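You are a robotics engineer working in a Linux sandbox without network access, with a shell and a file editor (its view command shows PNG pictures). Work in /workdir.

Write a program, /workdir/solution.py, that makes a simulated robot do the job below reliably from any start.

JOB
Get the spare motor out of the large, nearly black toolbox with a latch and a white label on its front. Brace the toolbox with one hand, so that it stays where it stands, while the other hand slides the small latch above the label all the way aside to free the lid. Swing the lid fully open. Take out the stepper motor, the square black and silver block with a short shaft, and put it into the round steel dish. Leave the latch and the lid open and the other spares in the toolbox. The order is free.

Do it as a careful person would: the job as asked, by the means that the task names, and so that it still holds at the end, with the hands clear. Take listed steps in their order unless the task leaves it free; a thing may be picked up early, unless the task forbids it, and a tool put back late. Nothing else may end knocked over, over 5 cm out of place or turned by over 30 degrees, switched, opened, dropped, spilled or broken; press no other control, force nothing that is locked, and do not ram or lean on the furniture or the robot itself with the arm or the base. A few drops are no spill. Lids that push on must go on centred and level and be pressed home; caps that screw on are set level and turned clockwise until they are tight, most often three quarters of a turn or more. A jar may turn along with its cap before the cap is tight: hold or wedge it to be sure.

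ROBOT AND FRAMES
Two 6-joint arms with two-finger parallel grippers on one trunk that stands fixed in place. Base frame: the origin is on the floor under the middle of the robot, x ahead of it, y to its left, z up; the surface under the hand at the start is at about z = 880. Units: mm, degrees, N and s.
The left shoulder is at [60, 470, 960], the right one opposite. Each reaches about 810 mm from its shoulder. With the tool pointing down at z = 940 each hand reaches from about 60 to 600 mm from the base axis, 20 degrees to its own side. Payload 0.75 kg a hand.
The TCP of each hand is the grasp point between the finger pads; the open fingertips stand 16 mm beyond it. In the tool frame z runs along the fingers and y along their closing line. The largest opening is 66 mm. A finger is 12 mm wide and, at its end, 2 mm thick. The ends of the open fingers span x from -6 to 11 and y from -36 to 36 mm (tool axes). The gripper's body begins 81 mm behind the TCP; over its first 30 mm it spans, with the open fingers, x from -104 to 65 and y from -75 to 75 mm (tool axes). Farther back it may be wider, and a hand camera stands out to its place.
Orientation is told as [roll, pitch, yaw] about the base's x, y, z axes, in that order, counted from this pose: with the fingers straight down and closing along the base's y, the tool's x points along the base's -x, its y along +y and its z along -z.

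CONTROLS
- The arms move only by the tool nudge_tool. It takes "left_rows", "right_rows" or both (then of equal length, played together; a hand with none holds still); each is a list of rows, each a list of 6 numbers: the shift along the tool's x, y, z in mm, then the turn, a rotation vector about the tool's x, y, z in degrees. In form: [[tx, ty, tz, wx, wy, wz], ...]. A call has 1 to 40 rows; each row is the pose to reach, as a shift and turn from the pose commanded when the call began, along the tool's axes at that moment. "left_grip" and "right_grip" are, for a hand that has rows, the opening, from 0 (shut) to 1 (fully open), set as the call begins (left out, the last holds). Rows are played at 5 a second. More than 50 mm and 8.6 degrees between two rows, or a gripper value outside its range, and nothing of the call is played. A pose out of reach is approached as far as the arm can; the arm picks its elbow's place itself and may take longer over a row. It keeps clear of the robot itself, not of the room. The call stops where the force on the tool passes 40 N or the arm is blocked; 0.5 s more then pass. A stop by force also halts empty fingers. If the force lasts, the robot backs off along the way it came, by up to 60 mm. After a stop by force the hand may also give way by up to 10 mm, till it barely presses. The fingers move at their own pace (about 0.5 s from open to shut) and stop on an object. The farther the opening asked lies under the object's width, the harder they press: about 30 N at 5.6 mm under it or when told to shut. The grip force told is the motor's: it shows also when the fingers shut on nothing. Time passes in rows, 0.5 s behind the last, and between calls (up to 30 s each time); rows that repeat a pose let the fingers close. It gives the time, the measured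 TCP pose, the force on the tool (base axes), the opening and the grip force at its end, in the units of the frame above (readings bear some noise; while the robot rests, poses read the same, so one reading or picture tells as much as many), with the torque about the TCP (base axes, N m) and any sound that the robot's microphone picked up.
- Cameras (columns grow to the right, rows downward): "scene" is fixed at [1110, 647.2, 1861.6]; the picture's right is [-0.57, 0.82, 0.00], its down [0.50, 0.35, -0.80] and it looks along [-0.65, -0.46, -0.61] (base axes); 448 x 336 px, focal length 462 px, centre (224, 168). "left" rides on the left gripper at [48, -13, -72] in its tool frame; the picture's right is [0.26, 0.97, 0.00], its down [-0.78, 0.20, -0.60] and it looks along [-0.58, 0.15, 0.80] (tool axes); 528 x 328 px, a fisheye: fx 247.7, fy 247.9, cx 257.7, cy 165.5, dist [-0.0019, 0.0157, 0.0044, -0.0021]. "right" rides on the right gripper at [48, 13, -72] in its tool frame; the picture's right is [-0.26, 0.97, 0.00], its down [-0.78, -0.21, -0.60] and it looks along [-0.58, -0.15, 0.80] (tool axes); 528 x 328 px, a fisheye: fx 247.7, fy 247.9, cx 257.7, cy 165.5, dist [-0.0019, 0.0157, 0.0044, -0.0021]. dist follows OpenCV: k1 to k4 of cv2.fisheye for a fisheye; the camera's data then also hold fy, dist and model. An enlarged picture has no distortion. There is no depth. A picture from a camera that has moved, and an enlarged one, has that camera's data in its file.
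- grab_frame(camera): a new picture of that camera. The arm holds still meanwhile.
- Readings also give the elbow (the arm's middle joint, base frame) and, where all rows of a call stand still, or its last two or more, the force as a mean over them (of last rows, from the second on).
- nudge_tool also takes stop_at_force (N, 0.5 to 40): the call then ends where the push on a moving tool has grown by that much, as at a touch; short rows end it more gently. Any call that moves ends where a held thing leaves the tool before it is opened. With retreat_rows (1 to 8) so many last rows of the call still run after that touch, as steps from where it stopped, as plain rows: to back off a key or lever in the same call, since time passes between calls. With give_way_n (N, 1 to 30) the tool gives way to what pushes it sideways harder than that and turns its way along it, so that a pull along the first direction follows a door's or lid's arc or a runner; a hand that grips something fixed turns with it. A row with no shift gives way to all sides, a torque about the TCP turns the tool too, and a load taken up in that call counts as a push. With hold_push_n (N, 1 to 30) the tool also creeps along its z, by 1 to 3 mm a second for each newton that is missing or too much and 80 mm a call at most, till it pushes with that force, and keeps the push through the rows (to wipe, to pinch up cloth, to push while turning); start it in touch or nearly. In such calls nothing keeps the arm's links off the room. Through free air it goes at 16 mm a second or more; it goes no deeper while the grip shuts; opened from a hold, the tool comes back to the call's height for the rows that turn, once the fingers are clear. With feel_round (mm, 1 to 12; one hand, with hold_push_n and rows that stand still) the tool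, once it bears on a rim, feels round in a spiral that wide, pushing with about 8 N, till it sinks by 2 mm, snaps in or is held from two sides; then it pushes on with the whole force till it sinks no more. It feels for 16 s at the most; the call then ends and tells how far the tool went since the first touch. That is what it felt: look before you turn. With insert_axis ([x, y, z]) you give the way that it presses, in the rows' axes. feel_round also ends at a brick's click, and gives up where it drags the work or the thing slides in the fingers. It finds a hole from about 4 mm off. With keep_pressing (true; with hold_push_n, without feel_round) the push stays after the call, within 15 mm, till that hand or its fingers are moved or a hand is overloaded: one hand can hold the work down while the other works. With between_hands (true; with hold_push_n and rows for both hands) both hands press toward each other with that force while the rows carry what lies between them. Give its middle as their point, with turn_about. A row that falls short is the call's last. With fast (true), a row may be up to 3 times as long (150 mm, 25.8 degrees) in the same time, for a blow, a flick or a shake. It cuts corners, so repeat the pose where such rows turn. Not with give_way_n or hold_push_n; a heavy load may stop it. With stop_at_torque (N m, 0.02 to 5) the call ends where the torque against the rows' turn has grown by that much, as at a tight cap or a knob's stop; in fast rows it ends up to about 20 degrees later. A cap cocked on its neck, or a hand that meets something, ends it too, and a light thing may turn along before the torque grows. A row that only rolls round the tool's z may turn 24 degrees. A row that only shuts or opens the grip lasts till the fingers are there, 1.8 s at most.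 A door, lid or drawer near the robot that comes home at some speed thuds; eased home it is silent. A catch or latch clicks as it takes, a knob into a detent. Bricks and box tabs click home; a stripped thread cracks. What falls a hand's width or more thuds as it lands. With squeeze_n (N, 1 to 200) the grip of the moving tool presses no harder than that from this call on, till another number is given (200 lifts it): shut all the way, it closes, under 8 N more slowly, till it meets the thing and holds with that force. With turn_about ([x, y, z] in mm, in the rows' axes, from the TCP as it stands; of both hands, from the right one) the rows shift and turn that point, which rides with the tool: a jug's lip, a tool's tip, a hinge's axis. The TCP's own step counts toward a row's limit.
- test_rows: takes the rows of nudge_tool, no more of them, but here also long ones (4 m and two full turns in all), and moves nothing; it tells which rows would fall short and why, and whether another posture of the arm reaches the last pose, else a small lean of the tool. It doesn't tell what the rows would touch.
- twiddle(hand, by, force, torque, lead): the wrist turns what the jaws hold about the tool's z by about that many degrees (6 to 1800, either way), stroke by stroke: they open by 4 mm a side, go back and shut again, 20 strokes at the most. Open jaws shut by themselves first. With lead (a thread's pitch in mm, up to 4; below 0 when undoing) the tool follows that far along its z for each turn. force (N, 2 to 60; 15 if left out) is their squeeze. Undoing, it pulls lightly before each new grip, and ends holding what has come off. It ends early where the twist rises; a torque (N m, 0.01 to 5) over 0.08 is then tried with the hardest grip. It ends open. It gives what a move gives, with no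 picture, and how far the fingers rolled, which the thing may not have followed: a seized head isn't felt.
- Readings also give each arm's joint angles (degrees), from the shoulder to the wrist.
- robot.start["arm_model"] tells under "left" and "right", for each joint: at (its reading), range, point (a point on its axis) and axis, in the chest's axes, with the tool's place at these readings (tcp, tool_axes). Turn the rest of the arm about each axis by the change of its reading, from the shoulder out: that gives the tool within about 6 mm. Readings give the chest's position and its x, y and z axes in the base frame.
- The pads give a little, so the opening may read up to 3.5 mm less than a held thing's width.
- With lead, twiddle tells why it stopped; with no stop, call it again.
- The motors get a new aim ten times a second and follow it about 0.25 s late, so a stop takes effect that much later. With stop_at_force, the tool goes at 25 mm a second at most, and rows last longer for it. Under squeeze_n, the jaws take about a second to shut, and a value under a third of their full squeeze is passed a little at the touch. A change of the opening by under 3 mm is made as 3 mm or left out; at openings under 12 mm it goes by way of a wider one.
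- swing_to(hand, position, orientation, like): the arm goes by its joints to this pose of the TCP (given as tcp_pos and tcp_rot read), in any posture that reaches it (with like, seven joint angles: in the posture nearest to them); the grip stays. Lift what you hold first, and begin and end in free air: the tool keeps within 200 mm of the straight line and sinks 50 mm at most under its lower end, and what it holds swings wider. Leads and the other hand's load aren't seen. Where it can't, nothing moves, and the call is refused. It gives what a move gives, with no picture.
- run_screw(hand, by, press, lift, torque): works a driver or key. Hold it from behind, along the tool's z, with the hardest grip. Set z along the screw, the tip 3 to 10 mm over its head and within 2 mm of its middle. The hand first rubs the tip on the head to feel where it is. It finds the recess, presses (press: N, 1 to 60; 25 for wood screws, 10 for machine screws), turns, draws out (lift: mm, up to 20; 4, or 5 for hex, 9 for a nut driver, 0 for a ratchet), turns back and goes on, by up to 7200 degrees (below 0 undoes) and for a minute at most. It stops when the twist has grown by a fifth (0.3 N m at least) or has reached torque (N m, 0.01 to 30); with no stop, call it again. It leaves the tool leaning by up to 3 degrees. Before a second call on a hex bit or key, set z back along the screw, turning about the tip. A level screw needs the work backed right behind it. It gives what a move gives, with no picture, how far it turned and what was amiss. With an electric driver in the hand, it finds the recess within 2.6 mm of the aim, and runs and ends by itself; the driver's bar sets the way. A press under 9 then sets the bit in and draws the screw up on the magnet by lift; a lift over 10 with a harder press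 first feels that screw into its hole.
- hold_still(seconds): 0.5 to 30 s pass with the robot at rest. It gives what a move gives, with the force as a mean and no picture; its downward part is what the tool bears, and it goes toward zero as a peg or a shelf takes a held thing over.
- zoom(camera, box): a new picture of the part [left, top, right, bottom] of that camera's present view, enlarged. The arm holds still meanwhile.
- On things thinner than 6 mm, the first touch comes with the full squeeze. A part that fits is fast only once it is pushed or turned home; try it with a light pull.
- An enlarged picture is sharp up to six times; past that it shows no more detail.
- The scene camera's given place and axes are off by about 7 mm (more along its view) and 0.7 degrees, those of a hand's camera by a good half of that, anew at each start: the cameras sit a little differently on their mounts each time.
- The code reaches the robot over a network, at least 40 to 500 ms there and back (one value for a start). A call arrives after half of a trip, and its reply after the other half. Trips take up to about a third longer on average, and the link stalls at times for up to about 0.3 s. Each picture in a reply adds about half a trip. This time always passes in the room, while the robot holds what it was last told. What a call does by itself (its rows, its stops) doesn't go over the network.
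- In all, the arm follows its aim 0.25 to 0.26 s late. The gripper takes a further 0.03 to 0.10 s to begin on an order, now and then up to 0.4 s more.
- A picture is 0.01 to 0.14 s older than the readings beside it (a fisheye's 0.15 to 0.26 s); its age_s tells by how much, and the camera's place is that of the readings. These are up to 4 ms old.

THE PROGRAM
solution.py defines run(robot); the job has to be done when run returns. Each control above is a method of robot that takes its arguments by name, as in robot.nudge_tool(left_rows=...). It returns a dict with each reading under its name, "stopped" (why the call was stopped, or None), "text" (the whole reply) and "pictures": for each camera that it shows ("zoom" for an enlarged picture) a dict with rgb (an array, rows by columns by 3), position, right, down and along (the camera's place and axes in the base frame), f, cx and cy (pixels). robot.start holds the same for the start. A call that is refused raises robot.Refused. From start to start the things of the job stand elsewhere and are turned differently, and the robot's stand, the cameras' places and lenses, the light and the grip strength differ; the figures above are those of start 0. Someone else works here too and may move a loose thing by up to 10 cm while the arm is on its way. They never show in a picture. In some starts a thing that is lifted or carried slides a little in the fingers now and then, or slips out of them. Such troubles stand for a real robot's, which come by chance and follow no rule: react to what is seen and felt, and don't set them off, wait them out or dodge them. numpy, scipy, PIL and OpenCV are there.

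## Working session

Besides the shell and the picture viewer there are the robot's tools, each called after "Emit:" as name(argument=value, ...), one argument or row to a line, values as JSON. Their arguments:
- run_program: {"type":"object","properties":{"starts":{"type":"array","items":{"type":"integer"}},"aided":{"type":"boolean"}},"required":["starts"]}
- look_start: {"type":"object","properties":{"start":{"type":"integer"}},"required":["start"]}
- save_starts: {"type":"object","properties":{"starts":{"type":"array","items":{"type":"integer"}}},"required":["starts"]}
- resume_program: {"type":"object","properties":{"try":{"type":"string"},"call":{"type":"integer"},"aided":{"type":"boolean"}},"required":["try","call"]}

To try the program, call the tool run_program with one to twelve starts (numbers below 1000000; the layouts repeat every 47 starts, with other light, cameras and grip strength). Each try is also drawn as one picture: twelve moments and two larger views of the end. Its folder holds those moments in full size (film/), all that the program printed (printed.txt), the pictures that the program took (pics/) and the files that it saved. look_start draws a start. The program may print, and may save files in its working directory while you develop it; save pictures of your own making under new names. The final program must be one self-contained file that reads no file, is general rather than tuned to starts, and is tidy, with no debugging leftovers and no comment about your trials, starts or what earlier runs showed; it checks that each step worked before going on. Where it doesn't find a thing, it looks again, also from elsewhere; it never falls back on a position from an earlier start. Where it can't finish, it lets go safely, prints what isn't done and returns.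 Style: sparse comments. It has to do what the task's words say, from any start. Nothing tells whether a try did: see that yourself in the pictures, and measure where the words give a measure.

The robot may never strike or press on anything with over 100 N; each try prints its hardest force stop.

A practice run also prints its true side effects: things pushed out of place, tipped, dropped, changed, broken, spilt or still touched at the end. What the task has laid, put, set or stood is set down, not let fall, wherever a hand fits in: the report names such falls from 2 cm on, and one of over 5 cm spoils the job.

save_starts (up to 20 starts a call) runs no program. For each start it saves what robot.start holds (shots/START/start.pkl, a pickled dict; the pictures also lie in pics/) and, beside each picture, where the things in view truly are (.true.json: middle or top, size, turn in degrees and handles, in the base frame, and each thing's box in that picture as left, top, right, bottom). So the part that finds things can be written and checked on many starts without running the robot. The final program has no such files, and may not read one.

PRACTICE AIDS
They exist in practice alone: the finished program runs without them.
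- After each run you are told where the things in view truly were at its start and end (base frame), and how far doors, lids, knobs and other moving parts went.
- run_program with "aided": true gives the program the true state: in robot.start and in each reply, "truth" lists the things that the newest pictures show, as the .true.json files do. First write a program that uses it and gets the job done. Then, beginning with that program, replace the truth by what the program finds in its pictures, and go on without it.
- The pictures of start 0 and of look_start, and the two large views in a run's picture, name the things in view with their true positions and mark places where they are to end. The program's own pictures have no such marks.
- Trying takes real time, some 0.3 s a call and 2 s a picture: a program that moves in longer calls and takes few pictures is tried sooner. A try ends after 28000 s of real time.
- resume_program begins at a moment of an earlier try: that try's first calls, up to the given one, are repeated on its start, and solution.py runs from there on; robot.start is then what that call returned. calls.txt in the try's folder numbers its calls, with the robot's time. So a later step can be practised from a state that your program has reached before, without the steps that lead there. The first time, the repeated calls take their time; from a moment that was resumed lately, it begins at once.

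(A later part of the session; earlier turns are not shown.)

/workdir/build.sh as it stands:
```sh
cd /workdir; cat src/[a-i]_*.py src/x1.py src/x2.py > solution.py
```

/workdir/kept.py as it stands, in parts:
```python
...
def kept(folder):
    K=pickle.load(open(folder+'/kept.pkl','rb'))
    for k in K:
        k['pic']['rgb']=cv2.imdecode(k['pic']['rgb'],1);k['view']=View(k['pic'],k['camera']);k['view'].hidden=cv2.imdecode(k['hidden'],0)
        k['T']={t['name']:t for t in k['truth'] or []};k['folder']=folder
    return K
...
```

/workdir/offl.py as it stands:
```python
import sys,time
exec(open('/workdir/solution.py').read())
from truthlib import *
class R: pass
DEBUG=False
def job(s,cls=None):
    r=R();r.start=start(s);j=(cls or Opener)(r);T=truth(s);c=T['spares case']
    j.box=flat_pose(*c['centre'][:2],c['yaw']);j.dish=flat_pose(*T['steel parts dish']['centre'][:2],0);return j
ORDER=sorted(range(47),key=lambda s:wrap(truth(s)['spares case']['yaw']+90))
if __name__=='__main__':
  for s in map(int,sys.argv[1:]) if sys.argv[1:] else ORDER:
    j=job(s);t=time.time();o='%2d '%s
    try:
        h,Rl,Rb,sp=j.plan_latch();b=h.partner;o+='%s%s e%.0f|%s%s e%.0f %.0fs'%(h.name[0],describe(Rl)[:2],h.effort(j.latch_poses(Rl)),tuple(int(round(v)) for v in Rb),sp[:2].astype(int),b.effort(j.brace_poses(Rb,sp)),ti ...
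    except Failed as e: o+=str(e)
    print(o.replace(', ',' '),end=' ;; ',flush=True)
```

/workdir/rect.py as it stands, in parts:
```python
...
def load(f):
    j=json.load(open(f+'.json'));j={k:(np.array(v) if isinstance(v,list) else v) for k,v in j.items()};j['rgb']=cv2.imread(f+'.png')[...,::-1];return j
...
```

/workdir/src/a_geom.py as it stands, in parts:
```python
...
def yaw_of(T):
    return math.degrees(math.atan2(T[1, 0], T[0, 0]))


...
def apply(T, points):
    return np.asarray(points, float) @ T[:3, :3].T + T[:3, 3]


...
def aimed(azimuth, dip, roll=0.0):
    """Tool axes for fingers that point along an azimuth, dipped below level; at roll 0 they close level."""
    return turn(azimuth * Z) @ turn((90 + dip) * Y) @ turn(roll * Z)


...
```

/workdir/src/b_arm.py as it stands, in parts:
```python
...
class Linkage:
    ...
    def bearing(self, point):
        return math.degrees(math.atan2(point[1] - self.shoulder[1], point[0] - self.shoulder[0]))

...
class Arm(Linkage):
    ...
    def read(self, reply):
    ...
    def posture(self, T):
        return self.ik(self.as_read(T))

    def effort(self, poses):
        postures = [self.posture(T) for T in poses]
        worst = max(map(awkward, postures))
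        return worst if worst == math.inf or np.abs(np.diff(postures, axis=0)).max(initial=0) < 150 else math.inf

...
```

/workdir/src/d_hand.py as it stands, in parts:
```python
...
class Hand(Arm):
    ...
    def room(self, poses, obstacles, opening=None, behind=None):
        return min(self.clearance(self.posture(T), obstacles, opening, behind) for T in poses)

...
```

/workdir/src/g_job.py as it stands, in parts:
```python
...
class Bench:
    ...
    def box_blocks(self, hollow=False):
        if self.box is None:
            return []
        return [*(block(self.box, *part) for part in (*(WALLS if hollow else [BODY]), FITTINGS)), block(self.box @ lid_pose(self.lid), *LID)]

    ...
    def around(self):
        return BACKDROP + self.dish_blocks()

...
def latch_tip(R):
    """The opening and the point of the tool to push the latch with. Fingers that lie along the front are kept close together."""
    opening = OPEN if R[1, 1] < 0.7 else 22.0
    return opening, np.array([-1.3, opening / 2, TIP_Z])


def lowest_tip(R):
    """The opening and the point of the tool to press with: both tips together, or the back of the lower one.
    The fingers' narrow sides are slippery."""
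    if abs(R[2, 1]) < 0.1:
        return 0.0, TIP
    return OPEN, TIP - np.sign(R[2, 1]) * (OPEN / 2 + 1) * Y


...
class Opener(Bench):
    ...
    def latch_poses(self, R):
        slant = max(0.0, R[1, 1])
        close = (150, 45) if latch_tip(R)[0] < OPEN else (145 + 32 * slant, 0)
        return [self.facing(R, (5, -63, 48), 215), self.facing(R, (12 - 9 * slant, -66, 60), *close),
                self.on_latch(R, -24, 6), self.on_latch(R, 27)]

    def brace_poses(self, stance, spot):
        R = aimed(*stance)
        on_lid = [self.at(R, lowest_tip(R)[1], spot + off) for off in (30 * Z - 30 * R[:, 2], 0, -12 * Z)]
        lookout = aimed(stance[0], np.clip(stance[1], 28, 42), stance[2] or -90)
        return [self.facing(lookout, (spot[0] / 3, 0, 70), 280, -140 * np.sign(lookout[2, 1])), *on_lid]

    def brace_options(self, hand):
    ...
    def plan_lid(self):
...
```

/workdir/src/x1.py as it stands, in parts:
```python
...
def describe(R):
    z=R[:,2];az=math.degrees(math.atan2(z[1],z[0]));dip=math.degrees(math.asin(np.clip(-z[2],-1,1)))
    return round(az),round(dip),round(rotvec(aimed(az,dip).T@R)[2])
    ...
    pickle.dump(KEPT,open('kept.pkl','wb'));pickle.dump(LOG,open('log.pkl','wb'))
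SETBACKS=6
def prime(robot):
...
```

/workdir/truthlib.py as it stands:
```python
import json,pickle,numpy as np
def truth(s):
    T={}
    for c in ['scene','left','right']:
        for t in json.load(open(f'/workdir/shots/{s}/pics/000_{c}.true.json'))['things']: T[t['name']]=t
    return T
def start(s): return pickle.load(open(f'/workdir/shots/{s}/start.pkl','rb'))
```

```bash
cd /workdir && cat > t63.py <<'E'
exec(open('offl.py').read().split("if __name__")[0])
j=job(43,Fetcher)
for h in j.hands:
    o=sorted(j.brace_options(h),key=lambda o:o[0]);print(h.name,len(o))
    for c,(st,sp) in o[:5]: print('  ',round(c,1),np.round(st),sp,h.posture(j.brace_poses(st,sp)[2]).round())
h=j.right
for az in range(36,87,7):
    print(az,[ (round(h.effort(j.latch_poses(aimed(az,d))),1), round(h.room(j.latch_poses(aimed(az,d)),j.around(),latch_tip(aimed(az,d))[0])) if h.effort(j.latch_poses(aimed(az,d)))<1e9 else None) for d in (12,18,25,31,37,44)])
h=j.left
for sp in ((-105,57),(-99,46),(-105,30),(-108,0)):
  spot=np.array([*sp,105]);st=h.bearing(apply(j.box,spot))-yaw_of(j.box)
  for dip,roll in ((4,90),(8,90),(12,90),(16,90),(20,90),(24,90),(16,0),(20,0),(24,0),(28,0)):
    P=j.brace_poses((st,dip,roll),spot);Q=[h.posture(T) for T in P]
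    print(sp,dip,roll,[None if q is None else (round(q[2]),round(q[4])) for q in Q], None if Q[2] is None else round(h.room([P[2]],j.box_blocks(),lowest_tip(aimed(st,dip,roll))[0],60)))
try:
    hand,R,x=j.plan_lid();print(hand.name,describe(R),x)
except Failed as e: print(e)
E
python t63.py
```

```text
right 3508
   0.4 [-2. 66.  0.] [  0 -42 105] [22. 26. 68. -0. 62.  0.]
   0.5 [-18.  66.   0.] [  0 -42 105] [25. 26. 67. -8. 64. 21.]
   0.5 [14. 66.  0.] [  0 -42 105] [ 19.  26.  67.   8.  64. -21.]
   0.6 [-2. 66.  0.] [-25 -42 105] [22. 20. 77.  0. 59. -0.]
   0.6 [-2. 74.  0.] [-25 -42 105] [22. 26. 65.  0. 72. -0.]
left 0
36 [(0.0, -7), (0.0, -9), (0.0, -12), (0.0, -15), (0.0, -19), (0.0, -23)]
43 [(0.0, -20), (0.0, -22), (0.0, -25), (0.0, -27), (0.0, -30), (0.0, -33)]
50 [(0.0, -55), (0.0, -56), (0.0, -58), (0.0, -59), (np.float64(0.1), -61), (np.float64(0.5), -64)]
57 [(np.float64(0.2), -67), (np.float64(0.2), -68), (np.float64(0.4), -69), (np.float64(0.7), -70), (np.float64(1.3), -70), (np.float64(5.6), -70)]
64 [(np.float64(5.1), -78), (np.float64(7.1), -78), (np.float64(12.9), -78), (np.float64(24.7), -78), (inf, None), (inf, None)]
71 [(inf, None), (inf, None), (inf, None), (inf, None), (inf, None), (inf, None)]
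78 [(inf, None), (inf, None), (inf, None), (inf, None), (inf, None), (inf, None)]
85 [(inf, None), (inf, None), (inf, None), (inf, None), (inf, None), (inf, None)]
(-105, 57) 4 90 [None, (61, 10), (48, 7), (49, 9)] 56
(-105, 57) 8 90 [None, (57, 2), (44, 0), (45, 2)] 56
(-105, 57) 12 90 [None, (52, 5), (39, 8), (40, 6)] 56
(-105, 57) 16 90 [None, (46, 14), (31, 17), (33, 15)] 56
(-105, 57) 20 90 [None, (38, 23), None, (20, 27)] None
(-105, 57) 24 90 [None, (24, 36), None, None] None
(-105, 57) 16 0 [None, (55, 7), (43, 9), (44, 7)] 57
(-105, 57) 20 0 [None, (50, 15), (37, 17), (39, 15)] 57
(-105, 57) 24 0 [None, (43, 24), (29, 27), (31, 24)] 57
(-105, 57) 28 0 [None, (34, 34), None, None] None
(-99, 46) 4 90 [None, (55, 7), (40, 3), (41, 5)] 44
(-99, 46) 8 90 [None, (51, 1), (35, 4), (37, 3)] 44
(-99, 46) 12 90 [None, (46, 8), (28, 14), (30, 11)] 44
(-99, 46) 16 90 [None, (39, 18), None, None] None
(-99, 46) 20 90 [None, (27, 29), None, None] None
(-99, 46) 24 90 [None, None, None, None] None
(-99, 46) 16 0 [None, (49, 10), (33, 14), (35, 12)] 46
(-99, 46) 20 0 [None, (43, 18), (24, 23), (27, 21)] 46
(-99, 46) 24 0 [None, (35, 28), None, None] None
(-99, 46) 28 0 [None, (17, 42), None, None] None
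(-105, 30) 4 90 [None, (47, 3), (25, 4), (27, 2)] 29
(-105, 30) 8 90 [None, (42, 5), None, None] None
(-105, 30) 12 90 [None, (35, 14), None, None] None
(-105, 30) 16 90 [None, (21, 26), None, None] None
(-105, 30) 20 90 [None, None, None, None] None
(-105, 30) 24 90 [None, None, None, None] None
(-105, 30) 16 0 [None, (39, 15), None, None] None
(-105, 30) 20 0 [None, (30, 24), None, None] None
(-105, 30) 24 0 [None, None, None, None] None
(-105, 30) 28 0 [None, None, None, None] None
(-108, 0) 4 90 [None, None, None, None] None
(-108, 0) 8 90 [None, None, None, None] None
(-108, 0) 12 90 [None, None, None, None] None
(-108, 0) 16 90 [None, None, None, None] None
(-108, 0) 20 90 [None, None, None, None] None
(-108, 0) 24 90 [None, None, None, None] None
(-108, 0) 16 0 [None, None, None, None] None
(-108, 0) 20 0 [None, None, None, None] None
(-108, 0) 24 0 [None, None, None, None] None
(-108, 0) 28 0 [None, None, None, None] None
right (42, 14, 90) -60
```

View /workdir/runs/044_start419/film.png

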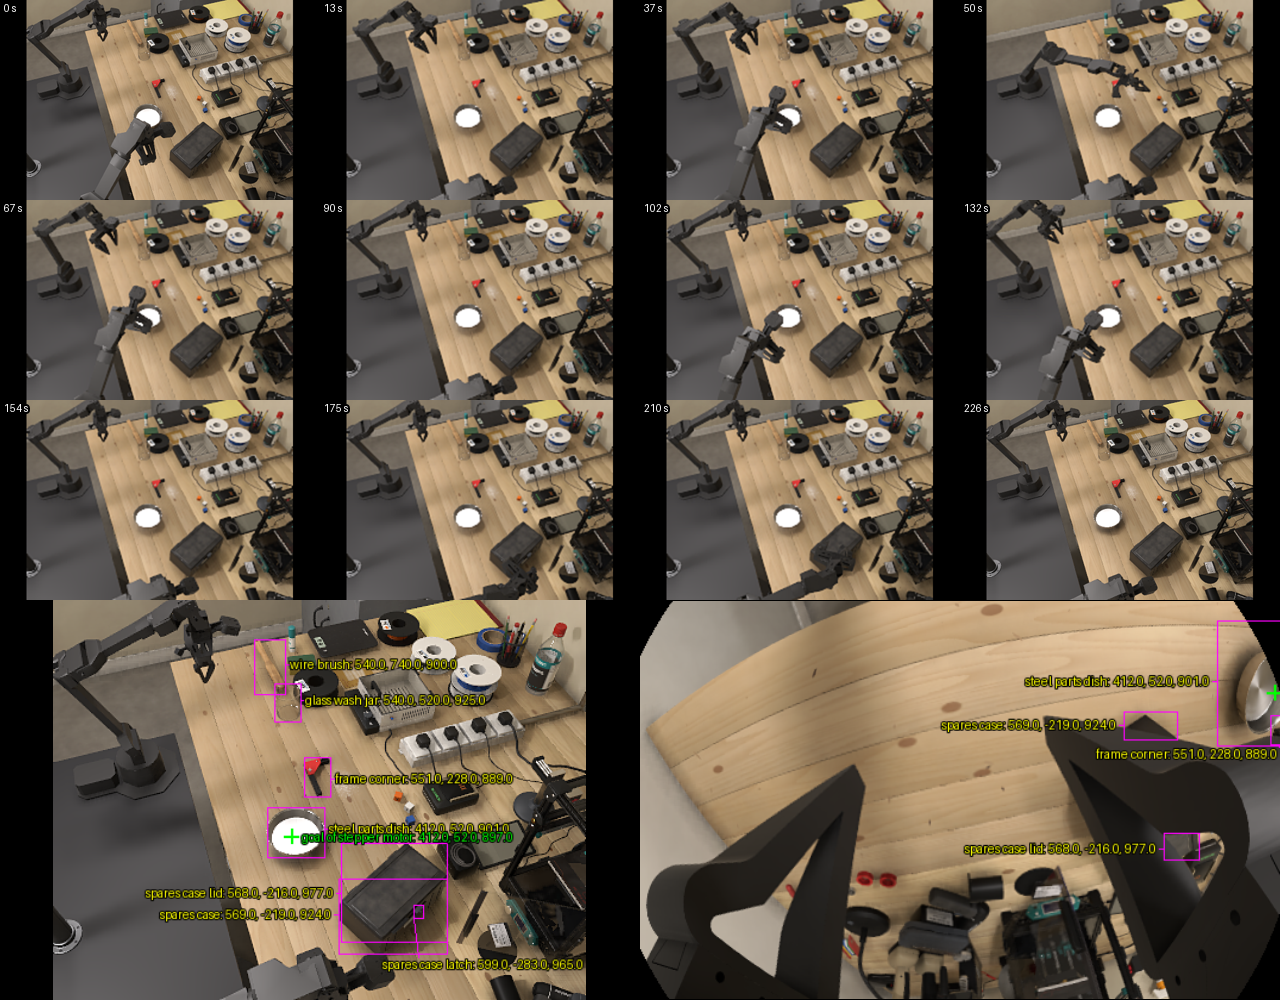

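```bash
cd /workdir && sed -i 's/^SETBACKS=6/SETBACKS=8/' src/x1.py && sh build.sh
```

```text
(no output)
```

Emit:
run_program(
  starts=[515,472,470,473,474,475,476,477,478,479,480,481],
  aided=true,
)

```text
start 515: the program ran to its end; ended at 298 s after 157 calls; force stops 0; side effects: none; picture: runs/045_start515/film.png
truly, at the start (base frame, mm): spares case middle [406.0, -31.0, 924.0], turned 5.0 degrees; spares case latch middle [412.0, -102.0, 965.0], slid to 0.0 (shut 0.0, open 26.0); spares case lid middle [405.0, -29.0, 977.0], turned to -0.0 degrees (shut 0.0, open 96.0); steel parts dish middle [317.0, 326.0, 901.0], turned -175.0 degrees; glass wash jar middle [540.0, 470.0, 925.0], turned -90.0 degrees; frame corner middle [480.0, 300.0, 889.0], turned -90.0 degrees; wire brush middle [540.0, 690.0, 900.0], turned -87.0 degrees; empty spool middle [655.0, 535.0, 903.0], turned -82.0 degrees
truly, at the end (base frame, mm): spares case middle [406.0, -28.0, 924.0], turned 5.0 degrees; spares case latch middle [438.0, -97.0, 965.0], slid to 26.0 (shut 0.0, open 26.0); spares case lid middle [398.0, 57.0, 1034.0], turned to 96.0 degrees (shut 0.0, open 96.0); stepper motor middle [325.0, 331.0, 923.0], turned 101.0 degrees; steel parts dish middle [317.0, 326.0, 901.0], turned -175.0 degrees; frame corner screw middle [449.0, 322.0, 902.0], turned to 0.0 degrees (shut 0.0, open 1440.0); glass wash jar middle [540.0, 470.0, 925.0], turned -90.0 degrees; frame corner middle [480.0, 300.0, 889.0], turned -90.0 degrees; wire brush middle [540.0, 690.0, 900.0], turned -87.0 degrees; empty spool middle [655.0, 535.0, 903.0], turned -82.0 degrees
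truly, parts that move: spares case latch slides from 0 (shut) to 26 (open) mm: 0 at the start, 0 to 26 on the way, 26 at the end; spares case lid turns from 0 (shut) to 96 (open) degrees: -0 at the start, -0 to 96 on the way, 96 at the end; frame corner screw turns from 0 (shut) to 1440 (open) degrees: 0 at the start, 0 to 0 on the way, 0 at the end; printer door turns from 0 (shut) to 100 (open) degrees: 57.1 at the start, 57.1 to 57.1 on the way, 57.1 at the end; printer menu dial turns from 0 (shut) to 240 (open) degrees: 0 at the start, 0 to 0 on the way, 0 at the end; filament dryer dial turns from 0 (shut) to 180 (open) degrees: 0 at the start, 0 to 0 on the way, 0 at the end
Done: the toolbox is open and the motor is in the dish.

start 472: the program ran to its end; ended at 422 s after 189 calls; force stops 0; side effects: none; picture: runs/045_start472/film.png
truly, at the start (base frame, mm): spares case middle [439.0, -57.0, 924.0], turned 19.0 degrees; spares case latch middle [462.0, -124.0, 965.0], slid to 0.0 (shut 0.0, open 26.0); spares case lid middle [438.0, -55.0, 977.0], turned to -0.0 degrees (shut 0.0, open 96.0); steel parts dish middle [288.0, 200.0, 901.0], turned -92.0 degrees; frame corner screw middle [409.0, 322.0, 902.0], turned to -0.0 degrees (shut 0.0, open 1440.0); frame corner middle [440.0, 300.0, 889.0], turned -90.0 degrees; glass wash jar middle [540.0, 470.0, 925.0], turned -90.0 degrees; wire brush middle [540.0, 690.0, 900.0], turned -87.0 degrees; empty spool middle [655.0, 535.0, 903.0], turned -82.0 degrees
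truly, at the end (base frame, mm): spares case middle [440.0, -54.0, 924.0], turned 19.0 degrees; spares case latch middle [488.0, -113.0, 965.0], slid to 26.0 (shut 0.0, open 26.0); spares case lid middle [412.0, 27.0, 1034.0], turned to 96.0 degrees (shut 0.0, open 96.0); stepper motor middle [287.0, 198.0, 923.0], turned 115.0 degrees; steel parts dish middle [288.0, 200.0, 901.0], turned -92.0 degrees; frame corner screw middle [409.0, 322.0, 902.0], turned to -0.0 degrees (shut 0.0, open 1440.0); frame corner middle [440.0, 300.0, 889.0], turned -90.0 degrees; glass wash jar middle [540.0, 470.0, 925.0], turned -90.0 degrees; wire brush middle [540.0, 690.0, 900.0], turned -87.0 degrees; empty spool middle [655.0, 535.0, 903.0], turned -82.0 degrees
truly, parts that move: spares case latch slides from 0 (shut) to 26 (open) mm: 0 at the start, 0 to 26 on the way, 26 at the end; spares case lid turns from 0 (shut) to 96 (open) degrees: -0 at the start, -0 to 96 on the way, 96 at the end; frame corner screw turns from 0 (shut) to 1440 (open) degrees: -0 at the start, -0 to -0 on the way, -0 at the end; printer door turns from 0 (shut) to 100 (open) degrees: 57.1 at the start, 57.1 to 57.1 on the way, 57.1 at the end; printer menu dial turns from 0 (shut) to 240 (open) degrees: 0 at the start, 0 to 0 on the way, 0 at the end; left belt tension knob turns from 0 (shut) to 180 (open) degrees: 180 at the start, 180 to 180 on the way, 180 at the end; filament dryer dial turns from 0 (shut) to 180 (open) degrees: 0 at the start, 0 to 0 on the way, 0 at the end
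Setback: the motor is not where it was|Done: the toolbox is open and the motor is in the dish.

start 470: the program ran to its end; ended at 199 s after 117 calls; force stops 0; side effects: none; picture: runs/045_start470/film.png
truly, at the start (base frame, mm): spares case middle [454.0, -78.0, 924.0], turned -74.0 degrees; spares case latch middle [386.0, -98.0, 965.0], slid to 0.0 (shut 0.0, open 26.0); spares case lid middle [456.0, -77.0, 977.0], turned to -0.0 degrees (shut 0.0, open 96.0); steel parts dish middle [320.0, 214.0, 901.0], turned -56.0 degrees; glass wash jar middle [540.0, 520.0, 925.0], turned -90.0 degrees; frame corner middle [551.0, 289.0, 889.0], turned -90.0 degrees; wire brush middle [540.0, 740.0, 900.0], turned -87.0 degrees
truly, at the end (base frame, mm): spares case middle [455.0, -77.0, 924.0], turned -74.0 degrees; spares case latch middle [394.0, -122.0, 965.0], slid to 26.0 (shut 0.0, open 26.0); spares case lid middle [538.0, -54.0, 1034.0], turned to 96.0 degrees (shut 0.0, open 96.0); stepper motor middle [322.0, 212.0, 923.0], turned -67.0 degrees; steel parts dish middle [320.0, 214.0, 901.0], turned -56.0 degrees; glass wash jar middle [540.0, 520.0, 925.0], turned -90.0 degrees; frame corner screw middle [520.0, 311.0, 902.0], turned to -0.0 degrees (shut 0.0, open 1440.0); frame corner middle [551.0, 289.0, 889.0], turned -90.0 degrees; wire brush middle [540.0, 740.0, 900.0], turned -87.0 degrees
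truly, parts that move: spares case latch slides from 0 (shut) to 26 (open) mm: 0 at the start, 0 to 26 on the way, 26 at the end; spares case lid turns from 0 (shut) to 96 (open) degrees: -0 at the start, -0 to 96 on the way, 96 at the end; frame corner screw turns from 0 (shut) to 1440 (open) degrees: -0 at the start, -0 to -0 on the way, -0 at the end; left belt tension knob turns from 0 (shut) to 180 (open) degrees: 180 at the start, 180 to 180 on the way, 180 at the end; side camera turns from -40 (shut) to 40 (open) degrees: -0 at the start, -0 to -0 on the way, -0 at the end
Done: the toolbox is open and the motor is in the dish.

start 473: the program ran to its end; ended at 263 s after 166 calls; force stops 0; side effects: none; picture: runs/045_start473/film.png
truly, at the start (base frame, mm): spares case middle [579.0, -120.0, 924.0], turned -42.0 degrees; spares case latch middle [532.0, -173.0, 965.0], slid to 0.0 (shut 0.0, open 26.0); spares case lid middle [581.0, -118.0, 977.0], turned to -0.0 degrees (shut 0.0, open 96.0); steel parts dish middle [426.0, 245.0, 901.0], turned 25.0 degrees; glass wash jar middle [590.0, 520.0, 925.0], turned -90.0 degrees
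truly, at the end (base frame, mm): spares case middle [581.0, -118.0, 924.0], turned -41.0 degrees; spares case latch middle [554.0, -188.0, 965.0], slid to 26.0 (shut 0.0, open 26.0); spares case lid middle [637.0, -53.0, 1034.0], turned to 95.9 degrees (shut 0.0, open 96.0); stepper motor middle [433.0, 247.0, 923.0], turned 10.0 degrees; steel parts dish middle [426.0, 245.0, 901.0], turned 25.0 degrees; glass wash jar middle [590.0, 520.0, 925.0], turned -90.0 degrees; frame corner screw middle [570.0, 220.0, 902.0], turned to -0.0 degrees (shut 0.0, open 1440.0)
truly, parts that move: spares case latch slides from 0 (shut) to 26 (open) mm: 0 at the start, 0 to 26 on the way, 26 at the end; spares case lid turns from 0 (shut) to 96 (open) degrees: -0 at the start, -0 to 95.9 on the way, 95.9 at the end; frame corner screw turns from 0 (shut) to 1440 (open) degrees: -0 at the start, -0 to -0 on the way, -0 at the end; printer door turns from 0 (shut) to 100 (open) degrees: 57.1 at the start, 57.1 to 57.1 on the way, 57.1 at the end; printer menu dial turns from 0 (shut) to 240 (open) degrees: 0 at the start, 0 to 0 on the way, 0 at the end; left belt tension knob turns from 0 (shut) to 180 (open) degrees: 180 at the start, 180 to 180 on the way, 180 at the end; side camera turns from -40 (shut) to 40 (open) degrees: -0 at the start, -0 to -0 on the way, -0 at the end; filament dryer dial turns from 0 (shut) to 180 (open) degrees: 0 at the start, 0 to 0 on the way, 0 at the end
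Done: the toolbox is open and the motor is in the dish.

start 474: the program ran to its end; ended at 244 s after 126 calls; force stops 0; side effects: none; picture: runs/045_start474/film.png
truly, at the start (base frame, mm): spares case middle [374.0, -75.0, 924.0], turned -72.0 degrees; spares case latch middle [307.0, -97.0, 965.0], slid to 0.0 (shut 0.0, open 26.0); spares case lid middle [376.0, -74.0, 977.0], turned to -0.0 degrees (shut 0.0, open 96.0); steel parts dish middle [329.0, 223.0, 901.0], turned -158.0 degrees; glass wash jar middle [540.0, 420.0, 925.0], turned -90.0 degrees; wire brush middle [540.0, 640.0, 900.0], turned -87.0 degrees; frame corner screw middle [552.0, 272.0, 902.0], turned to 0.0 degrees (shut 0.0, open 1440.0); frame corner middle [583.0, 250.0, 889.0], turned -90.0 degrees; empty spool middle [655.0, 485.0, 903.0], turned -82.0 degrees
truly, at the end (base frame, mm): spares case middle [376.0, -76.0, 924.0], turned -72.0 degrees; spares case latch middle [317.0, -123.0, 965.0], slid to 26.0 (shut 0.0, open 26.0); spares case lid middle [456.0, -49.0, 1034.0], turned to 94.7 degrees (shut 0.0, open 96.0); stepper motor middle [330.0, 218.0, 923.0], turned -38.0 degrees; steel parts dish middle [329.0, 223.0, 901.0], turned -158.0 degrees; glass wash jar middle [540.0, 420.0, 925.0], turned -90.0 degrees; wire brush middle [540.0, 640.0, 900.0], turned -87.0 degrees; frame corner middle [583.0, 250.0, 889.0], turned -90.0 degrees; empty spool middle [655.0, 485.0, 903.0], turned -82.0 degrees
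truly, parts that move: spares case latch slides from 0 (shut) to 26 (open) mm: 0 at the start, 0 to 26 on the way, 26 at the end; spares case lid turns from 0 (shut) to 96 (open) degrees: -0 at the start, -0 to 94.7 on the way, 94.7 at the end; frame corner screw turns from 0 (shut) to 1440 (open) degrees: 0 at the start, 0 to 0 on the way, 0 at the end; filament dryer dial turns from 0 (shut) to 180 (open) degrees: 0 at the start, 0 to 0 on the way, 0 at the end
Done: the toolbox is open and the motor is in the dish.

start 475: the program ran to its end; ended at 197 s after 113 calls; force stops 0; side effects: none; picture: runs/045_start475/film.png
truly, at the start (base frame, mm): spares case middle [541.0, -82.0, 924.0], turned -99.0 degrees; spares case latch middle [471.0, -71.0, 965.0], slid to 0.0 (shut 0.0, open 26.0); spares case lid middle [544.0, -82.0, 977.0], turned to -0.0 degrees (shut 0.0, open 96.0); steel parts dish middle [418.0, 209.0, 901.0], turned -64.0 degrees; glass wash jar middle [590.0, 470.0, 925.0], turned -90.0 degrees; wire brush middle [590.0, 690.0, 900.0], turned -87.0 degrees
truly, at the end (base frame, mm): spares case middle [546.0, -87.0, 924.0], turned -94.0 degrees; spares case latch middle [474.0, -108.0, 965.0], slid to 26.0 (shut 0.0, open 26.0); spares case lid middle [632.0, -94.0, 1034.0], turned to 96.0 degrees (shut 0.0, open 96.0); stepper motor middle [422.0, 217.0, 923.0], turned -118.0 degrees; steel parts dish middle [418.0, 209.0, 901.0], turned -64.0 degrees; glass wash jar middle [590.0, 470.0, 925.0], turned -90.0 degrees; wire brush middle [590.0, 690.0, 900.0], turned -87.0 degrees
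truly, parts that move: spares case latch slides from 0 (shut) to 26 (open) mm: 0 at the start, 0 to 26 on the way, 26 at the end; spares case lid turns from 0 (shut) to 96 (open) degrees: -0 at the start, -0 to 96 on the way, 96 at the end; frame corner screw turns from 0 (shut) to 1440 (open) degrees: 0 at the start, 0 to 0 on the way, 0 at the end; filament dryer dial turns from 0 (shut) to 180 (open) degrees: 0 at the start, 0 to 0 on the way, 0 at the end; left belt tension knob turns from 0 (shut) to 180 (open) degrees: 180 at the start, 180 to 180 on the way, 180 at the end; side camera turns from -40 (shut) to 40 (open) degrees: -0 at the start, -0 to -0 on the way, -0 at the end
Done: the toolbox is open and the motor is in the dish.

start 476: the program ran to its end; ended at 275 s after 137 calls; force stops 0; side effects: none; picture: runs/045_start476/film.png
truly, at the start (base frame, mm): spares case middle [505.0, -157.0, 924.0], turned -44.0 degrees; spares case latch middle [456.0, -208.0, 965.0], slid to 0.0 (shut 0.0, open 26.0); spares case lid middle [507.0, -155.0, 977.0], turned to -0.0 degrees (shut 0.0, open 96.0); steel parts dish middle [359.0, 109.0, 901.0], turned -84.0 degrees; glass wash jar middle [590.0, 520.0, 925.0], turned -90.0 degrees; frame corner middle [601.0, 283.0, 889.0], turned -90.0 degrees
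truly, at the end (base frame, mm): spares case middle [506.0, -158.0, 924.0], turned -43.0 degrees; spares case lid middle [564.0, -97.0, 1034.0], turned to 94.6 degrees (shut 0.0, open 96.0); stepper motor middle [368.0, 120.0, 923.0], turned -115.0 degrees; steel parts dish middle [359.0, 109.0, 901.0], turned -84.0 degrees; glass wash jar middle [590.0, 520.0, 925.0], turned -90.0 degrees; frame corner middle [601.0, 283.0, 889.0], turned -90.0 degrees
truly, parts that move: spares case latch slides from 0 (shut) to 26 (open) mm: 0 at the start, 0 to 26 on the way, 26 at the end; spares case lid turns from 0 (shut) to 96 (open) degrees: -0 at the start, -0 to 94.6 on the way, 94.6 at the end; frame corner screw turns from 0 (shut) to 1440 (open) degrees: -0 at the start, -0 to -0 on the way, -0 at the end; printer door turns from 0 (shut) to 100 (open) degrees: 57.1 at the start, 57.1 to 57.1 on the way, 57.1 at the end; printer menu dial turns from 0 (shut) to 240 (open) degrees: 0 at the start, 0 to 0 on the way, 0 at the end
Done: the toolbox is open and the motor is in the dish.

start 477: the program ran to its end; ended at 234 s after 129 calls; force stops 0; side effects: none; picture: runs/045_start477/film.png
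truly, at the start (base frame, mm): spares case middle [363.0, -60.0, 924.0], turned -131.0 degrees; spares case latch middle [309.0, -13.0, 965.0], slid to 0.0 (shut 0.0, open 26.0); spares case lid middle [365.0, -61.0, 977.0], turned to -0.0 degrees (shut 0.0, open 96.0); steel parts dish middle [319.0, 266.0, 901.0], turned -38.0 degrees; glass wash jar middle [540.0, 520.0, 925.0], turned -90.0 degrees; frame corner middle [551.0, 229.0, 889.0], turned -90.0 degrees; wire brush middle [540.0, 740.0, 900.0], turned -87.0 degrees
truly, at the end (base frame, mm): spares case middle [367.0, -64.0, 924.0], turned -132.0 degrees; spares case latch middle [297.0, -35.0, 965.0], slid to 26.0 (shut 0.0, open 26.0); spares case lid middle [431.0, -121.0, 1034.0], turned to 96.0 degrees (shut 0.0, open 96.0); stepper motor middle [319.0, 262.0, 923.0], turned -113.0 degrees; steel parts dish middle [319.0, 266.0, 901.0], turned -38.0 degrees; glass wash jar middle [540.0, 520.0, 925.0], turned -90.0 degrees; frame corner screw middle [520.0, 251.0, 902.0], turned to -0.0 degrees (shut 0.0, open 1440.0); frame corner middle [551.0, 229.0, 889.0], turned -90.0 degrees; wire brush middle [540.0, 740.0, 900.0], turned -87.0 degrees; empty spool middle [655.0, 585.0, 903.0], turned -82.0 degrees
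truly, parts that move: spares case latch slides from 0 (shut) to 26 (open) mm: 0 at the start, 0 to 26 on the way, 26 at the end; spares case lid turns from 0 (shut) to 96 (open) degrees: -0 at the start, -0 to 96 on the way, 96 at the end; frame corner screw turns from 0 (shut) to 1440 (open) degrees: -0 at the start, -0 to -0 on the way, -0 at the end; left belt tension knob turns from 0 (shut) to 180 (open) degrees: 180 at the start, 180 to 180 on the way, 180 at the end; side camera turns from -40 (shut) to 40 (open) degrees: -0 at the start, -0 to -0 on the way, -0 at the end
Done: the toolbox is open and the motor is in the dish.

start 478: the program ran to its end; ended at 284 s after 163 calls; force stops 0; side effects: none; picture: runs/045_start478/film.png
truly, at the start (base frame, mm): spares case middle [461.0, -37.0, 924.0], turned -92.0 degrees; spares case latch middle [391.0, -35.0, 965.0], slid to 0.0 (shut 0.0, open 26.0); spares case lid middle [464.0, -37.0, 977.0], turned to -0.0 degrees (shut 0.0, open 96.0); steel parts dish middle [517.0, 283.0, 901.0], turned -165.0 degrees; glass wash jar middle [540.0, 470.0, 925.0], turned -90.0 degrees; wire brush middle [540.0, 690.0, 900.0], turned -87.0 degrees; empty spool middle [655.0, 535.0, 903.0], turned -82.0 degrees
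truly, at the end (base frame, mm): spares case middle [465.0, -37.0, 924.0], turned -93.0 degrees; spares case latch middle [393.0, -60.0, 965.0], slid to 26.0 (shut 0.0, open 26.0); spares case lid middle [551.0, -41.0, 1034.0], turned to 96.0 degrees (shut 0.0, open 96.0); stepper motor middle [519.0, 281.0, 923.0], turned -26.0 degrees; steel parts dish middle [517.0, 283.0, 901.0], turned -164.0 degrees; glass wash jar middle [540.0, 470.0, 925.0], turned -90.0 degrees; wire brush middle [540.0, 690.0, 900.0], turned -87.0 degrees; empty spool middle [655.0, 535.0, 903.0], turned -82.0 degrees
truly, parts that move: spares case latch slides from 0 (shut) to 26 (open) mm: 0 at the start, 0 to 26 on the way, 26 at the end; spares case lid turns from 0 (shut) to 96 (open) degrees: -0 at the start, -0 to 96 on the way, 96 at the end; filament dryer dial turns from 0 (shut) to 180 (open) degrees: 0 at the start, 0 to 0 on the way, 0 at the end; frame corner screw turns from 0 (shut) to 1440 (open) degrees: 0 at the start, 0 to 0 on the way, 0 at the end; filament dryer lid turns from 0 (shut) to 105 (open) degrees: -0 at the start, -0 to -0 on the way, -0 at the end
Setback: the bracing hand did not meet the lid|Done: the toolbox is open and the motor is in the dish.

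start 479: the program ran to its end; ended at 314 s after 181 calls; force stops 0; side effects: none; picture: runs/045_start479/film.png
truly, at the start (base frame, mm): spares case middle [499.0, -89.0, 924.0], turned -91.0 degrees; spares case latch middle [428.0, -88.0, 965.0], slid to 0.0 (shut 0.0, open 26.0); spares case lid middle [502.0, -89.0, 977.0], turned to -0.0 degrees (shut 0.0, open 96.0); steel parts dish middle [466.0, 303.0, 901.0], turned -125.0 degrees; glass wash jar middle [590.0, 570.0, 925.0], turned -90.0 degrees; frame corner middle [654.0, 400.0, 889.0], turned -90.0 degrees
truly, at the end (base frame, mm): spares case middle [501.0, -90.0, 924.0], turned -91.0 degrees; spares case latch middle [430.0, -115.0, 965.0], slid to 26.0 (shut 0.0, open 26.0); spares case lid middle [586.0, -92.0, 1034.0], turned to 94.8 degrees (shut 0.0, open 96.0); stepper motor middle [469.0, 306.0, 923.0], turned -74.0 degrees; steel parts dish middle [466.0, 303.0, 901.0], turned -125.0 degrees; glass wash jar middle [590.0, 570.0, 925.0], turned -90.0 degrees; frame corner screw middle [623.0, 422.0, 902.0], turned to 0.0 degrees (shut 0.0, open 1440.0); frame corner middle [654.0, 400.0, 889.0], turned -90.0 degrees
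truly, parts that move: spares case latch slides from 0 (shut) to 26 (open) mm: 0 at the start, 0 to 26 on the way, 26 at the end; spares case lid turns from 0 (shut) to 96 (open) degrees: -0 at the start, -0 to 94.8 on the way, 94.8 at the end; frame corner screw turns from 0 (shut) to 1440 (open) degrees: 0 at the start, 0 to 0 on the way, 0 at the end; side camera turns from -40 (shut) to 40 (open) degrees: -0 at the start, -0 to -0 on the way, -0 at the end; printer door turns from 0 (shut) to 100 (open) degrees: 57.1 at the start, 57.1 to 57.1 on the way, 57.1 at the end; filament dryer dial turns from 0 (shut) to 180 (open) degrees: 0 at the start, 0 to 0 on the way, 0 at the end
Setback: the motor is not in the fingers|Done: the toolbox is open and the motor is in the dish.

start 480: the program ran to its end; ended at 346 s after 174 calls; force stops 0; side effects: none; picture: runs/045_start480/film.png
truly, at the start (base frame, mm): spares case middle [499.0, -124.0, 924.0], turned -103.0 degrees; spares case latch middle [430.0, -109.0, 965.0], slid to 0.0 (shut 0.0, open 26.0); spares case lid middle [502.0, -125.0, 977.0], turned to -0.0 degrees (shut 0.0, open 96.0); steel parts dish middle [473.0, 413.0, 901.0], turned 67.0 degrees; glass wash jar middle [590.0, 570.0, 925.0], turned -90.0 degrees; frame corner middle [635.0, 400.0, 889.0], turned -90.0 degrees
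truly, at the end (base frame, mm): spares case middle [500.0, -124.0, 924.0], turned -103.0 degrees; spares case latch middle [425.0, -134.0, 965.0], slid to 26.0 (shut 0.0, open 26.0); spares case lid middle [583.0, -143.0, 1034.0], turned to 96.0 degrees (shut 0.0, open 96.0); stepper motor middle [479.0, 409.0, 923.0], turned -169.0 degrees; steel parts dish middle [473.0, 413.0, 901.0], turned 67.0 degrees; glass wash jar middle [590.0, 570.0, 925.0], turned -90.0 degrees; frame corner screw middle [604.0, 422.0, 902.0], turned to 0.0 degrees (shut 0.0, open 1440.0); frame corner middle [635.0, 400.0, 889.0], turned -90.0 degrees
truly, parts that move: spares case latch slides from 0 (shut) to 26 (open) mm: 0 at the start, 0 to 26 on the way, 26 at the end; spares case lid turns from 0 (shut) to 96 (open) degrees: -0 at the start, -0 to 96 on the way, 96 at the end; frame corner screw turns from 0 (shut) to 1440 (open) degrees: 0 at the start, 0 to 0 on the way, 0 at the end; printer door turns from 0 (shut) to 100 (open) degrees: 57.1 at the start, 57.1 to 57.1 on the way, 57.1 at the end; left belt tension knob turns from 0 (shut) to 180 (open) degrees: 180 at the start, 180 to 180 on the way, 180 at the end; side camera turns from -40 (shut) to 40 (open) degrees: -0 at the start, -0 to -0 on the way, -0 at the end; filament dryer dial turns from 0 (shut) to 180 (open) degrees: 0 at the start, 0 to 0 on the way, 0 at the end; top bench drawer unit drawer slides from 0 (shut) to 455 (open) mm: 0 at the start, 0 to 0 on the way, 0 at the end
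Setback: the motor is not where it was|Done: the toolbox is open and the motor is in the dish.

start 481: the program ran to its end; ended at 301 s after 164 calls; force stops 0; side effects: none; picture: runs/045_start481/film.png
truly, at the start (base frame, mm): spares case middle [417.0, -170.0, 924.0], turned -65.0 degrees; spares case latch middle [352.0, -199.0, 965.0], slid to 0.0 (shut 0.0, open 26.0); spares case lid middle [419.0, -168.0, 977.0], turned to -0.0 degrees (shut 0.0, open 96.0); steel parts dish middle [441.0, 266.0, 901.0], turned -147.0 degrees; frame corner middle [601.0, 313.0, 889.0], turned -90.0 degrees; glass wash jar middle [590.0, 670.0, 925.0], turned -90.0 degrees
truly, at the end (base frame, mm): spares case middle [420.0, -166.0, 924.0], turned -65.0 degrees; spares case latch middle [367.0, -219.0, 965.0], slid to 26.0 (shut 0.0, open 26.0); spares case lid middle [498.0, -130.0, 1034.0], turned to 96.0 degrees (shut 0.0, open 96.0); stepper motor middle [444.0, 274.0, 923.0], turned 153.0 degrees; steel parts dish middle [441.0, 266.0, 901.0], turned -147.0 degrees; frame corner screw middle [570.0, 335.0, 902.0], turned to -0.0 degrees (shut 0.0, open 1440.0); frame corner middle [601.0, 313.0, 889.0], turned -90.0 degrees; glass wash jar middle [590.0, 670.0, 925.0], turned -90.0 degrees
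truly, parts that move: spares case latch slides from 0 (shut) to 26 (open) mm: 0 at the start, 0 to 26 on the way, 26 at the end; spares case lid turns from 0 (shut) to 96 (open) degrees: -0 at the start, -0 to 96 on the way, 96 at the end; frame corner screw turns from 0 (shut) to 1440 (open) degrees: -0 at the start, -0 to -0 on the way, -0 at the end; printer door turns from 0 (shut) to 100 (open) degrees: 57.1 at the start, 57.1 to 57.1 on the way, 57.1 at the end; filament dryer dial turns from 0 (shut) to 180 (open) degrees: 0 at the start, 0 to 0 on the way, 0 at the end
Done: the toolbox is open and the motor is in the dish.
```

```bash
cd /workdir; for d in runs/045_start* runs/044_start*; do echo $d $(grep "^lid\|lid end" $d/out.txt) $(grep -o "lid turns from 0 (shut) to 96 (open) degrees: [^;]*" $d/printed.txt | head -1 | cut -c45-); done; for s in 478 479 480 472; do echo $s; grep -v "   latch \|  sight\|  dish\|   bear" runs/045_start$s/out.txt | grep -B9 -A1 Setback; done
```

```text
runs/045_start470 lid right (90, 20, -90) -60 lid end [-61.9 -47.1 90.8]
runs/045_start472 lid right (82, 20, 90) -60 lid end [-58.3 -44.2 90.7]
runs/045_start473 lid right (106, 14, 90) -60 lid end [-61.8 -44.5 91.9]
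runs/045_start474 lid right (82, 20, -90) -60 lid end [-59.8 -45.9 92.1]
runs/045_start475 lid right (114, 14, -90) -48 lid end [-48.9 -46.1 91.2]
runs/045_start476 lid right (106, 20, 90) -60 lid end [-60.2 -45.6 92.7]
runs/045_start477 lid left (98, 20, 90) -60 lid end [-58.5 -46.4 91. ]
runs/045_start478 lid left (74, 20, 90) -60 lid end [-57. -46.3 91. ]
runs/045_start479 lid right (106, 20, -90) -48 lid end [-50. -46.9 91.8]
runs/045_start480 lid right (106, 20, -90) -48 lid end [-51.3 -46.4 89. ]
runs/045_start481 lid right (82, 20, -90) -60 lid end [-60.4 -46.1 91.2]
runs/045_start515 lid right (90, 20, 90) -60 lid end [-58.3 -44.9 90.6]
runs/044_start377 lid right (74, 20, 90) -60 lid end [-59.8 -45.1 91. ]
runs/044_start378 lid right (82, 20, 90) -60 lid end [-57.9 -44.8 89.8]
runs/044_start400 lid right (106, 20, -90) -48 lid end [-48.8 -44.8 89.8]
runs/044_start401 lid right (90, 20, 90) -60 lid end [-59.7 -44.4 91.5]
runs/044_start405 lid right (82, 20, -90) -60 lid end [-60.4 -46.9 91.7]
runs/044_start406 lid right (82, 20, -90) -60 lid end [-61.5 -45.4 91.2]
runs/044_start413 lid right (82, 20, -90) -60 lid end [-60.4 -47.4 92. ]
runs/044_start414 lid right (42, 20, 90) -60 lid end [-59.5 -44.5 91.1]
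runs/044_start419
runs/044_start421 lid right (90, 20, 90) -60 lid end [-58.6 -43. 90.6]
478
SURVEY box [461. -30.] -89 dish [497. 270.] lid 0
plan to the latch with the toolbox braced 2.2
== latch
latch right (85, 31, 0) brace [ 23.  45. -90.] [-72 -42 105]
  anchor right [4.6 0.7 6.1] [-0.9 -3.1  2.8] 8 4
  outline 0.7
  anchor left [ 20.3  24.3 -20.1] [-0.5 -1.6 -3.6] 37 4
  brace [  7.  36. -90.] [-72 -42 105]
  anchor right [-1.1  0.4 -0.9] [-0.5  0.2  0.2] 8 4
Setback: the bracing hand did not meet the lid
== survey
479
plan to take the motor 0.4
== pick
pick left 58.0 (-55, 90, 0) 11.5
  motor 0.98 1 [-188.1 -136.5   33.9] 36
  shift [-3.5  1.9  2.1] -0.1
  motor 0.98 2 [-187.2 -139.8   36.6] 36
  shift [-0.2  2.9 -0.6] -0.0
  at grasp [-0.8  0.6  0.4]
  width 0.0
Setback: the motor is not in the fingers
== survey
480
== seek
plan to get a view 1.3
  motor 0.98 1 [-146.4 -199.4   34.1] -12
plan to take the motor 0.4
== pick
pick left 58.0 (-115, 90, 0) 11.5
  motor 0.98 1 [-146.6 -197.7   37. ] -12
  shift [-2.8  0.7 -1. ] 0.3
  motor 0.28 0 [-176.4 -183.2   44.3] 16
Setback: the motor is not where it was
== survey
472
== seek
plan to get a view 1.3
  motor 0.98 0 [-169.4  -64.2   37.8] 12
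plan to take the motor 3.8
== pick
pick left 22.0 (-39, 50, 180) 28.9
  motor 0.98 1 [-172.4  -57.2   29.8] 16
  shift [ 5.7 -5.6  6.2] -3.5
  motor 0.37 0 [-180.5  -55.4   36.6] -20
Setback: the motor is not where it was
== survey
```

```bash
cd /workdir && cat > t64.py <<'E'
import pickle,glob,sys,numpy as np,math,re
for f in sorted(sum([glob.glob('runs/%s_start*'%a) for a in sys.argv[1:]],[])):
    K=pickle.load(open(f+'/kept.pkl','rb'));box={};lid=None;seen=False
    for k in K:
        T={t['name']:t for t in k['truth'] or []}
        if k['stage']=='lid': seen=True
        key='0' if not box else 'lid' if k['stage']=='lid' else 'after' if seen and k['stage']=='survey' else 'end' if seen else None
        if 'spares case' in T and key and not(key=='after' and 'after' in box): box[key]=T['spares case']
        if seen and k['stage']!='lid' and 'spares case lid' in T and lid is None: lid=T['spares case lid']['now']
    if 'after' not in box: continue
    def d(a,b):
        a,b=box[a],box.get(b,box[a]);y=math.radians(a['yaw']);v=np.subtract(b['centre'],a['centre'])
        return '%3.0f %3.0f %3.0f'%(v[0]*math.cos(y)+v[1]*math.sin(y),-v[0]*math.sin(y)+v[1]*math.cos(y),(b['yaw']-a['yaw']+180)%360-180)
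    s=open(f+'/out.txt').read();m=re.search(r'lid (\w)\w+ (\(.*?\)).*\n(?:.*\n)*?   lid end \[(.*)\]',s)
    print(f[5:],'latch',d('0','lid'),'| lid',d('lid','after'),'| pick',d('after','end'),'|',lid,m and (m[1],m[2],m[3].split()[2]))
E
python t64.py 042 043 044 045
```

```text
042_start233 latch   2   1   0 | lid  -2   3  -1 | pick   0   0   0 | 96.0 ('r', '(90, 20, 90)', '91.8')
042_start236 latch   0   6   1 | lid   0   0   0 | pick   0   0   0 | 95.8 ('r', '(74, 20, 90)', '92.1')
042_start237 latch   7  -2   4 | lid  -1   4  -1 | pick   0   0   0 | 96.0 ('r', '(82, 20, 90)', '90.4')
042_start240 latch   5   3   4 | lid  -0   1   0 | pick  -0   0   0 | 95.7 ('r', '(114, 14, -90)', '91.2')
042_start259 latch  -0   1   0 | lid  -0   1   0 | pick  -0   0   0 | 96.0 ('r', '(106, 20, -90)', '89.7')
042_start260 latch   0  -4   2 | lid   0   0   0 | pick   0   0   0 | 96.0 ('r', '(90, 20, 90)', '91.2')
042_start268 latch  -0   1   1 | lid   1   1  -1 | pick   0   0   0 | 94.4 ('r', '(114, 20, 90)', '90.3')
042_start273 latch   0   4   2 | lid   0   0  -1 | pick  34 105   5 | 96.0 ('r', '(42, 20, 90)', '91.2')
042_start276 latch   1   1   0 | lid  -2   3  -2 | pick  -0   0   0 | 96.0 ('l', '(90, 20, -90)', '90.9')
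042_start283 latch   2   6   2 | lid   0   0   0 | pick   0   0   0 | 95.8 ('r', '(82, 20, 90)', '91.8')
043_start282 latch   3   0   1 | lid  -0   2   0 | pick  -0  -1   0 | 96.0 ('r', '(90, 20, -90)', '90.')
043_start291 latch   1   3   1 | lid   0   0   0 | pick   0   0   0 | 95.2 ('r', '(98, 14, -90)', '91.1')
043_start311 latch  -1   2   0 | lid  -2   5  -2 | pick  -1  -1   1 | 96.0 ('r', '(82, 20, -90)', '92.')
043_start312 latch   5   2   2 | lid  -0   0   0 | pick  -1  -0   0 | 96.0 ('r', '(90, 20, -90)', '91.5')
043_start316 latch   3   2   1 | lid  -1   4  -1 | pick  -0   0   0 | 96.0 ('r', '(122, 14, -90)', '87.9')
043_start319 latch  14   2   5 | lid  -2   4  -2 | pick   0   0   0 | 96.0 ('r', '(74, 20, -90)', '92.1')
043_start320 latch   2   5   3 | lid   0   0   0 | pick  -1   1   0 | 96.0 ('r', '(42, 20, 90)', '91.')
043_start321 latch   2  -1   1 | lid   0   1   0 | pick  -0   0   0 | 96.0 ('l', '(98, 20, -90)', '90.7')
043_start327 latch   2   4   2 | lid  -1   1  -1 | pick   0   0   0 | 96.0 ('r', '(90, 20, 90)', '91.5')
043_start330 latch  -2  15   1 | lid   0   0   0 | pick   0   0   0 | 96.0 ('r', '(74, 20, 90)', '91.6')
044_start377 latch   1   6   2 | lid   0   0   0 | pick   0   0   0 | 96.0 ('r', '(74, 20, 90)', '91.')
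044_start378 latch   2   0   0 | lid  -2   2  -1 | pick   0   0   0 | 96.0 ('r', '(82, 20, 90)', '89.8')
044_start400 latch   1  -1   0 | lid   1   1   0 | pick  -0   0   0 | 96.0 ('r', '(106, 20, -90)', '89.8')
044_start401 latch  -1   0   0 | lid   1  -0   0 | pick   0   0   0 | 96.0 ('r', '(90, 20, 90)', '91.5')
044_start405 latch   0   2   1 | lid  -1   3  -2 | pick   0   0   0 | 96.0 ('r', '(82, 20, -90)', '91.7')
044_start406 latch   4   1   2 | lid  -0   1   0 | pick  -0   0   0 | 96.0 ('r', '(82, 20, -90)', '91.2')
044_start413 latch  -1   2   1 | lid  -2   4  -2 | pick   0   0   0 | 96.0 ('r', '(82, 20, -90)', '92.')
044_start414 latch   2  -0   2 | lid   1   1   0 | pick   0   0   0 | 96.0 ('r', '(42, 20, 90)', '91.1')
044_start421 latch   7   0   4 | lid   0   2  -1 | pick   0   0   0 | 96.0 ('r', '(90, 20, 90)', '90.6')
045_start470 latch   0   0   0 | lid  -0   2   0 | pick  -0  -1   0 | 96.0 ('r', '(90, 20, -90)', '90.8')
045_start472 latch   3  -0   1 | lid  -1   3  -1 | pick   0   0   0 | 96.0 ('r', '(82, 20, 90)', '90.7')
045_start473 latch   0   3   1 | lid   0   0   0 | pick   0   0   0 | 95.9 ('r', '(106, 14, 90)', '91.9')
045_start474 latch   2   2   1 | lid   0   0  -1 | pick   0   0   0 | 94.7 ('r', '(82, 20, -90)', '92.1')
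045_start475 latch   5   5   5 | lid  -1   1   0 | pick  -0   0   0 | 96.0 ('r', '(114, 14, -90)', '91.2')
045_start476 latch   1  -0   1 | lid   0   0   0 | pick   0   0   0 | 94.5 ('r', '(106, 20, 90)', '92.7')
045_start477 latch   2   1   1 | lid  -1   4  -2 | pick  -0   0   0 | 96.0 ('l', '(98, 20, 90)', '91.')
045_start478 latch   1   2   1 | lid  -1   2  -2 | pick  -0   0   0 | 96.0 ('l', '(74, 20, 90)', '91.')
045_start479 latch   2   2   0 | lid  -1  -0   0 | pick  -0   0   0 | 94.8 ('r', '(106, 20, -90)', '91.8')
045_start480 latch   1   0   0 | lid  -1   1   0 | pick  -0   0   0 | 96.0 ('r', '(106, 20, -90)', '89.')
045_start481 latch  -1   3   0 | lid  -1   2   0 | pick   0   0   0 | 96.0 ('r', '(82, 20, -90)', '91.2')
045_start515 latch   1   1   1 | lid  -1   2  -1 | pick   0   0   0 | 96.0 ('r', '(90, 20, 90)', '90.6')
```

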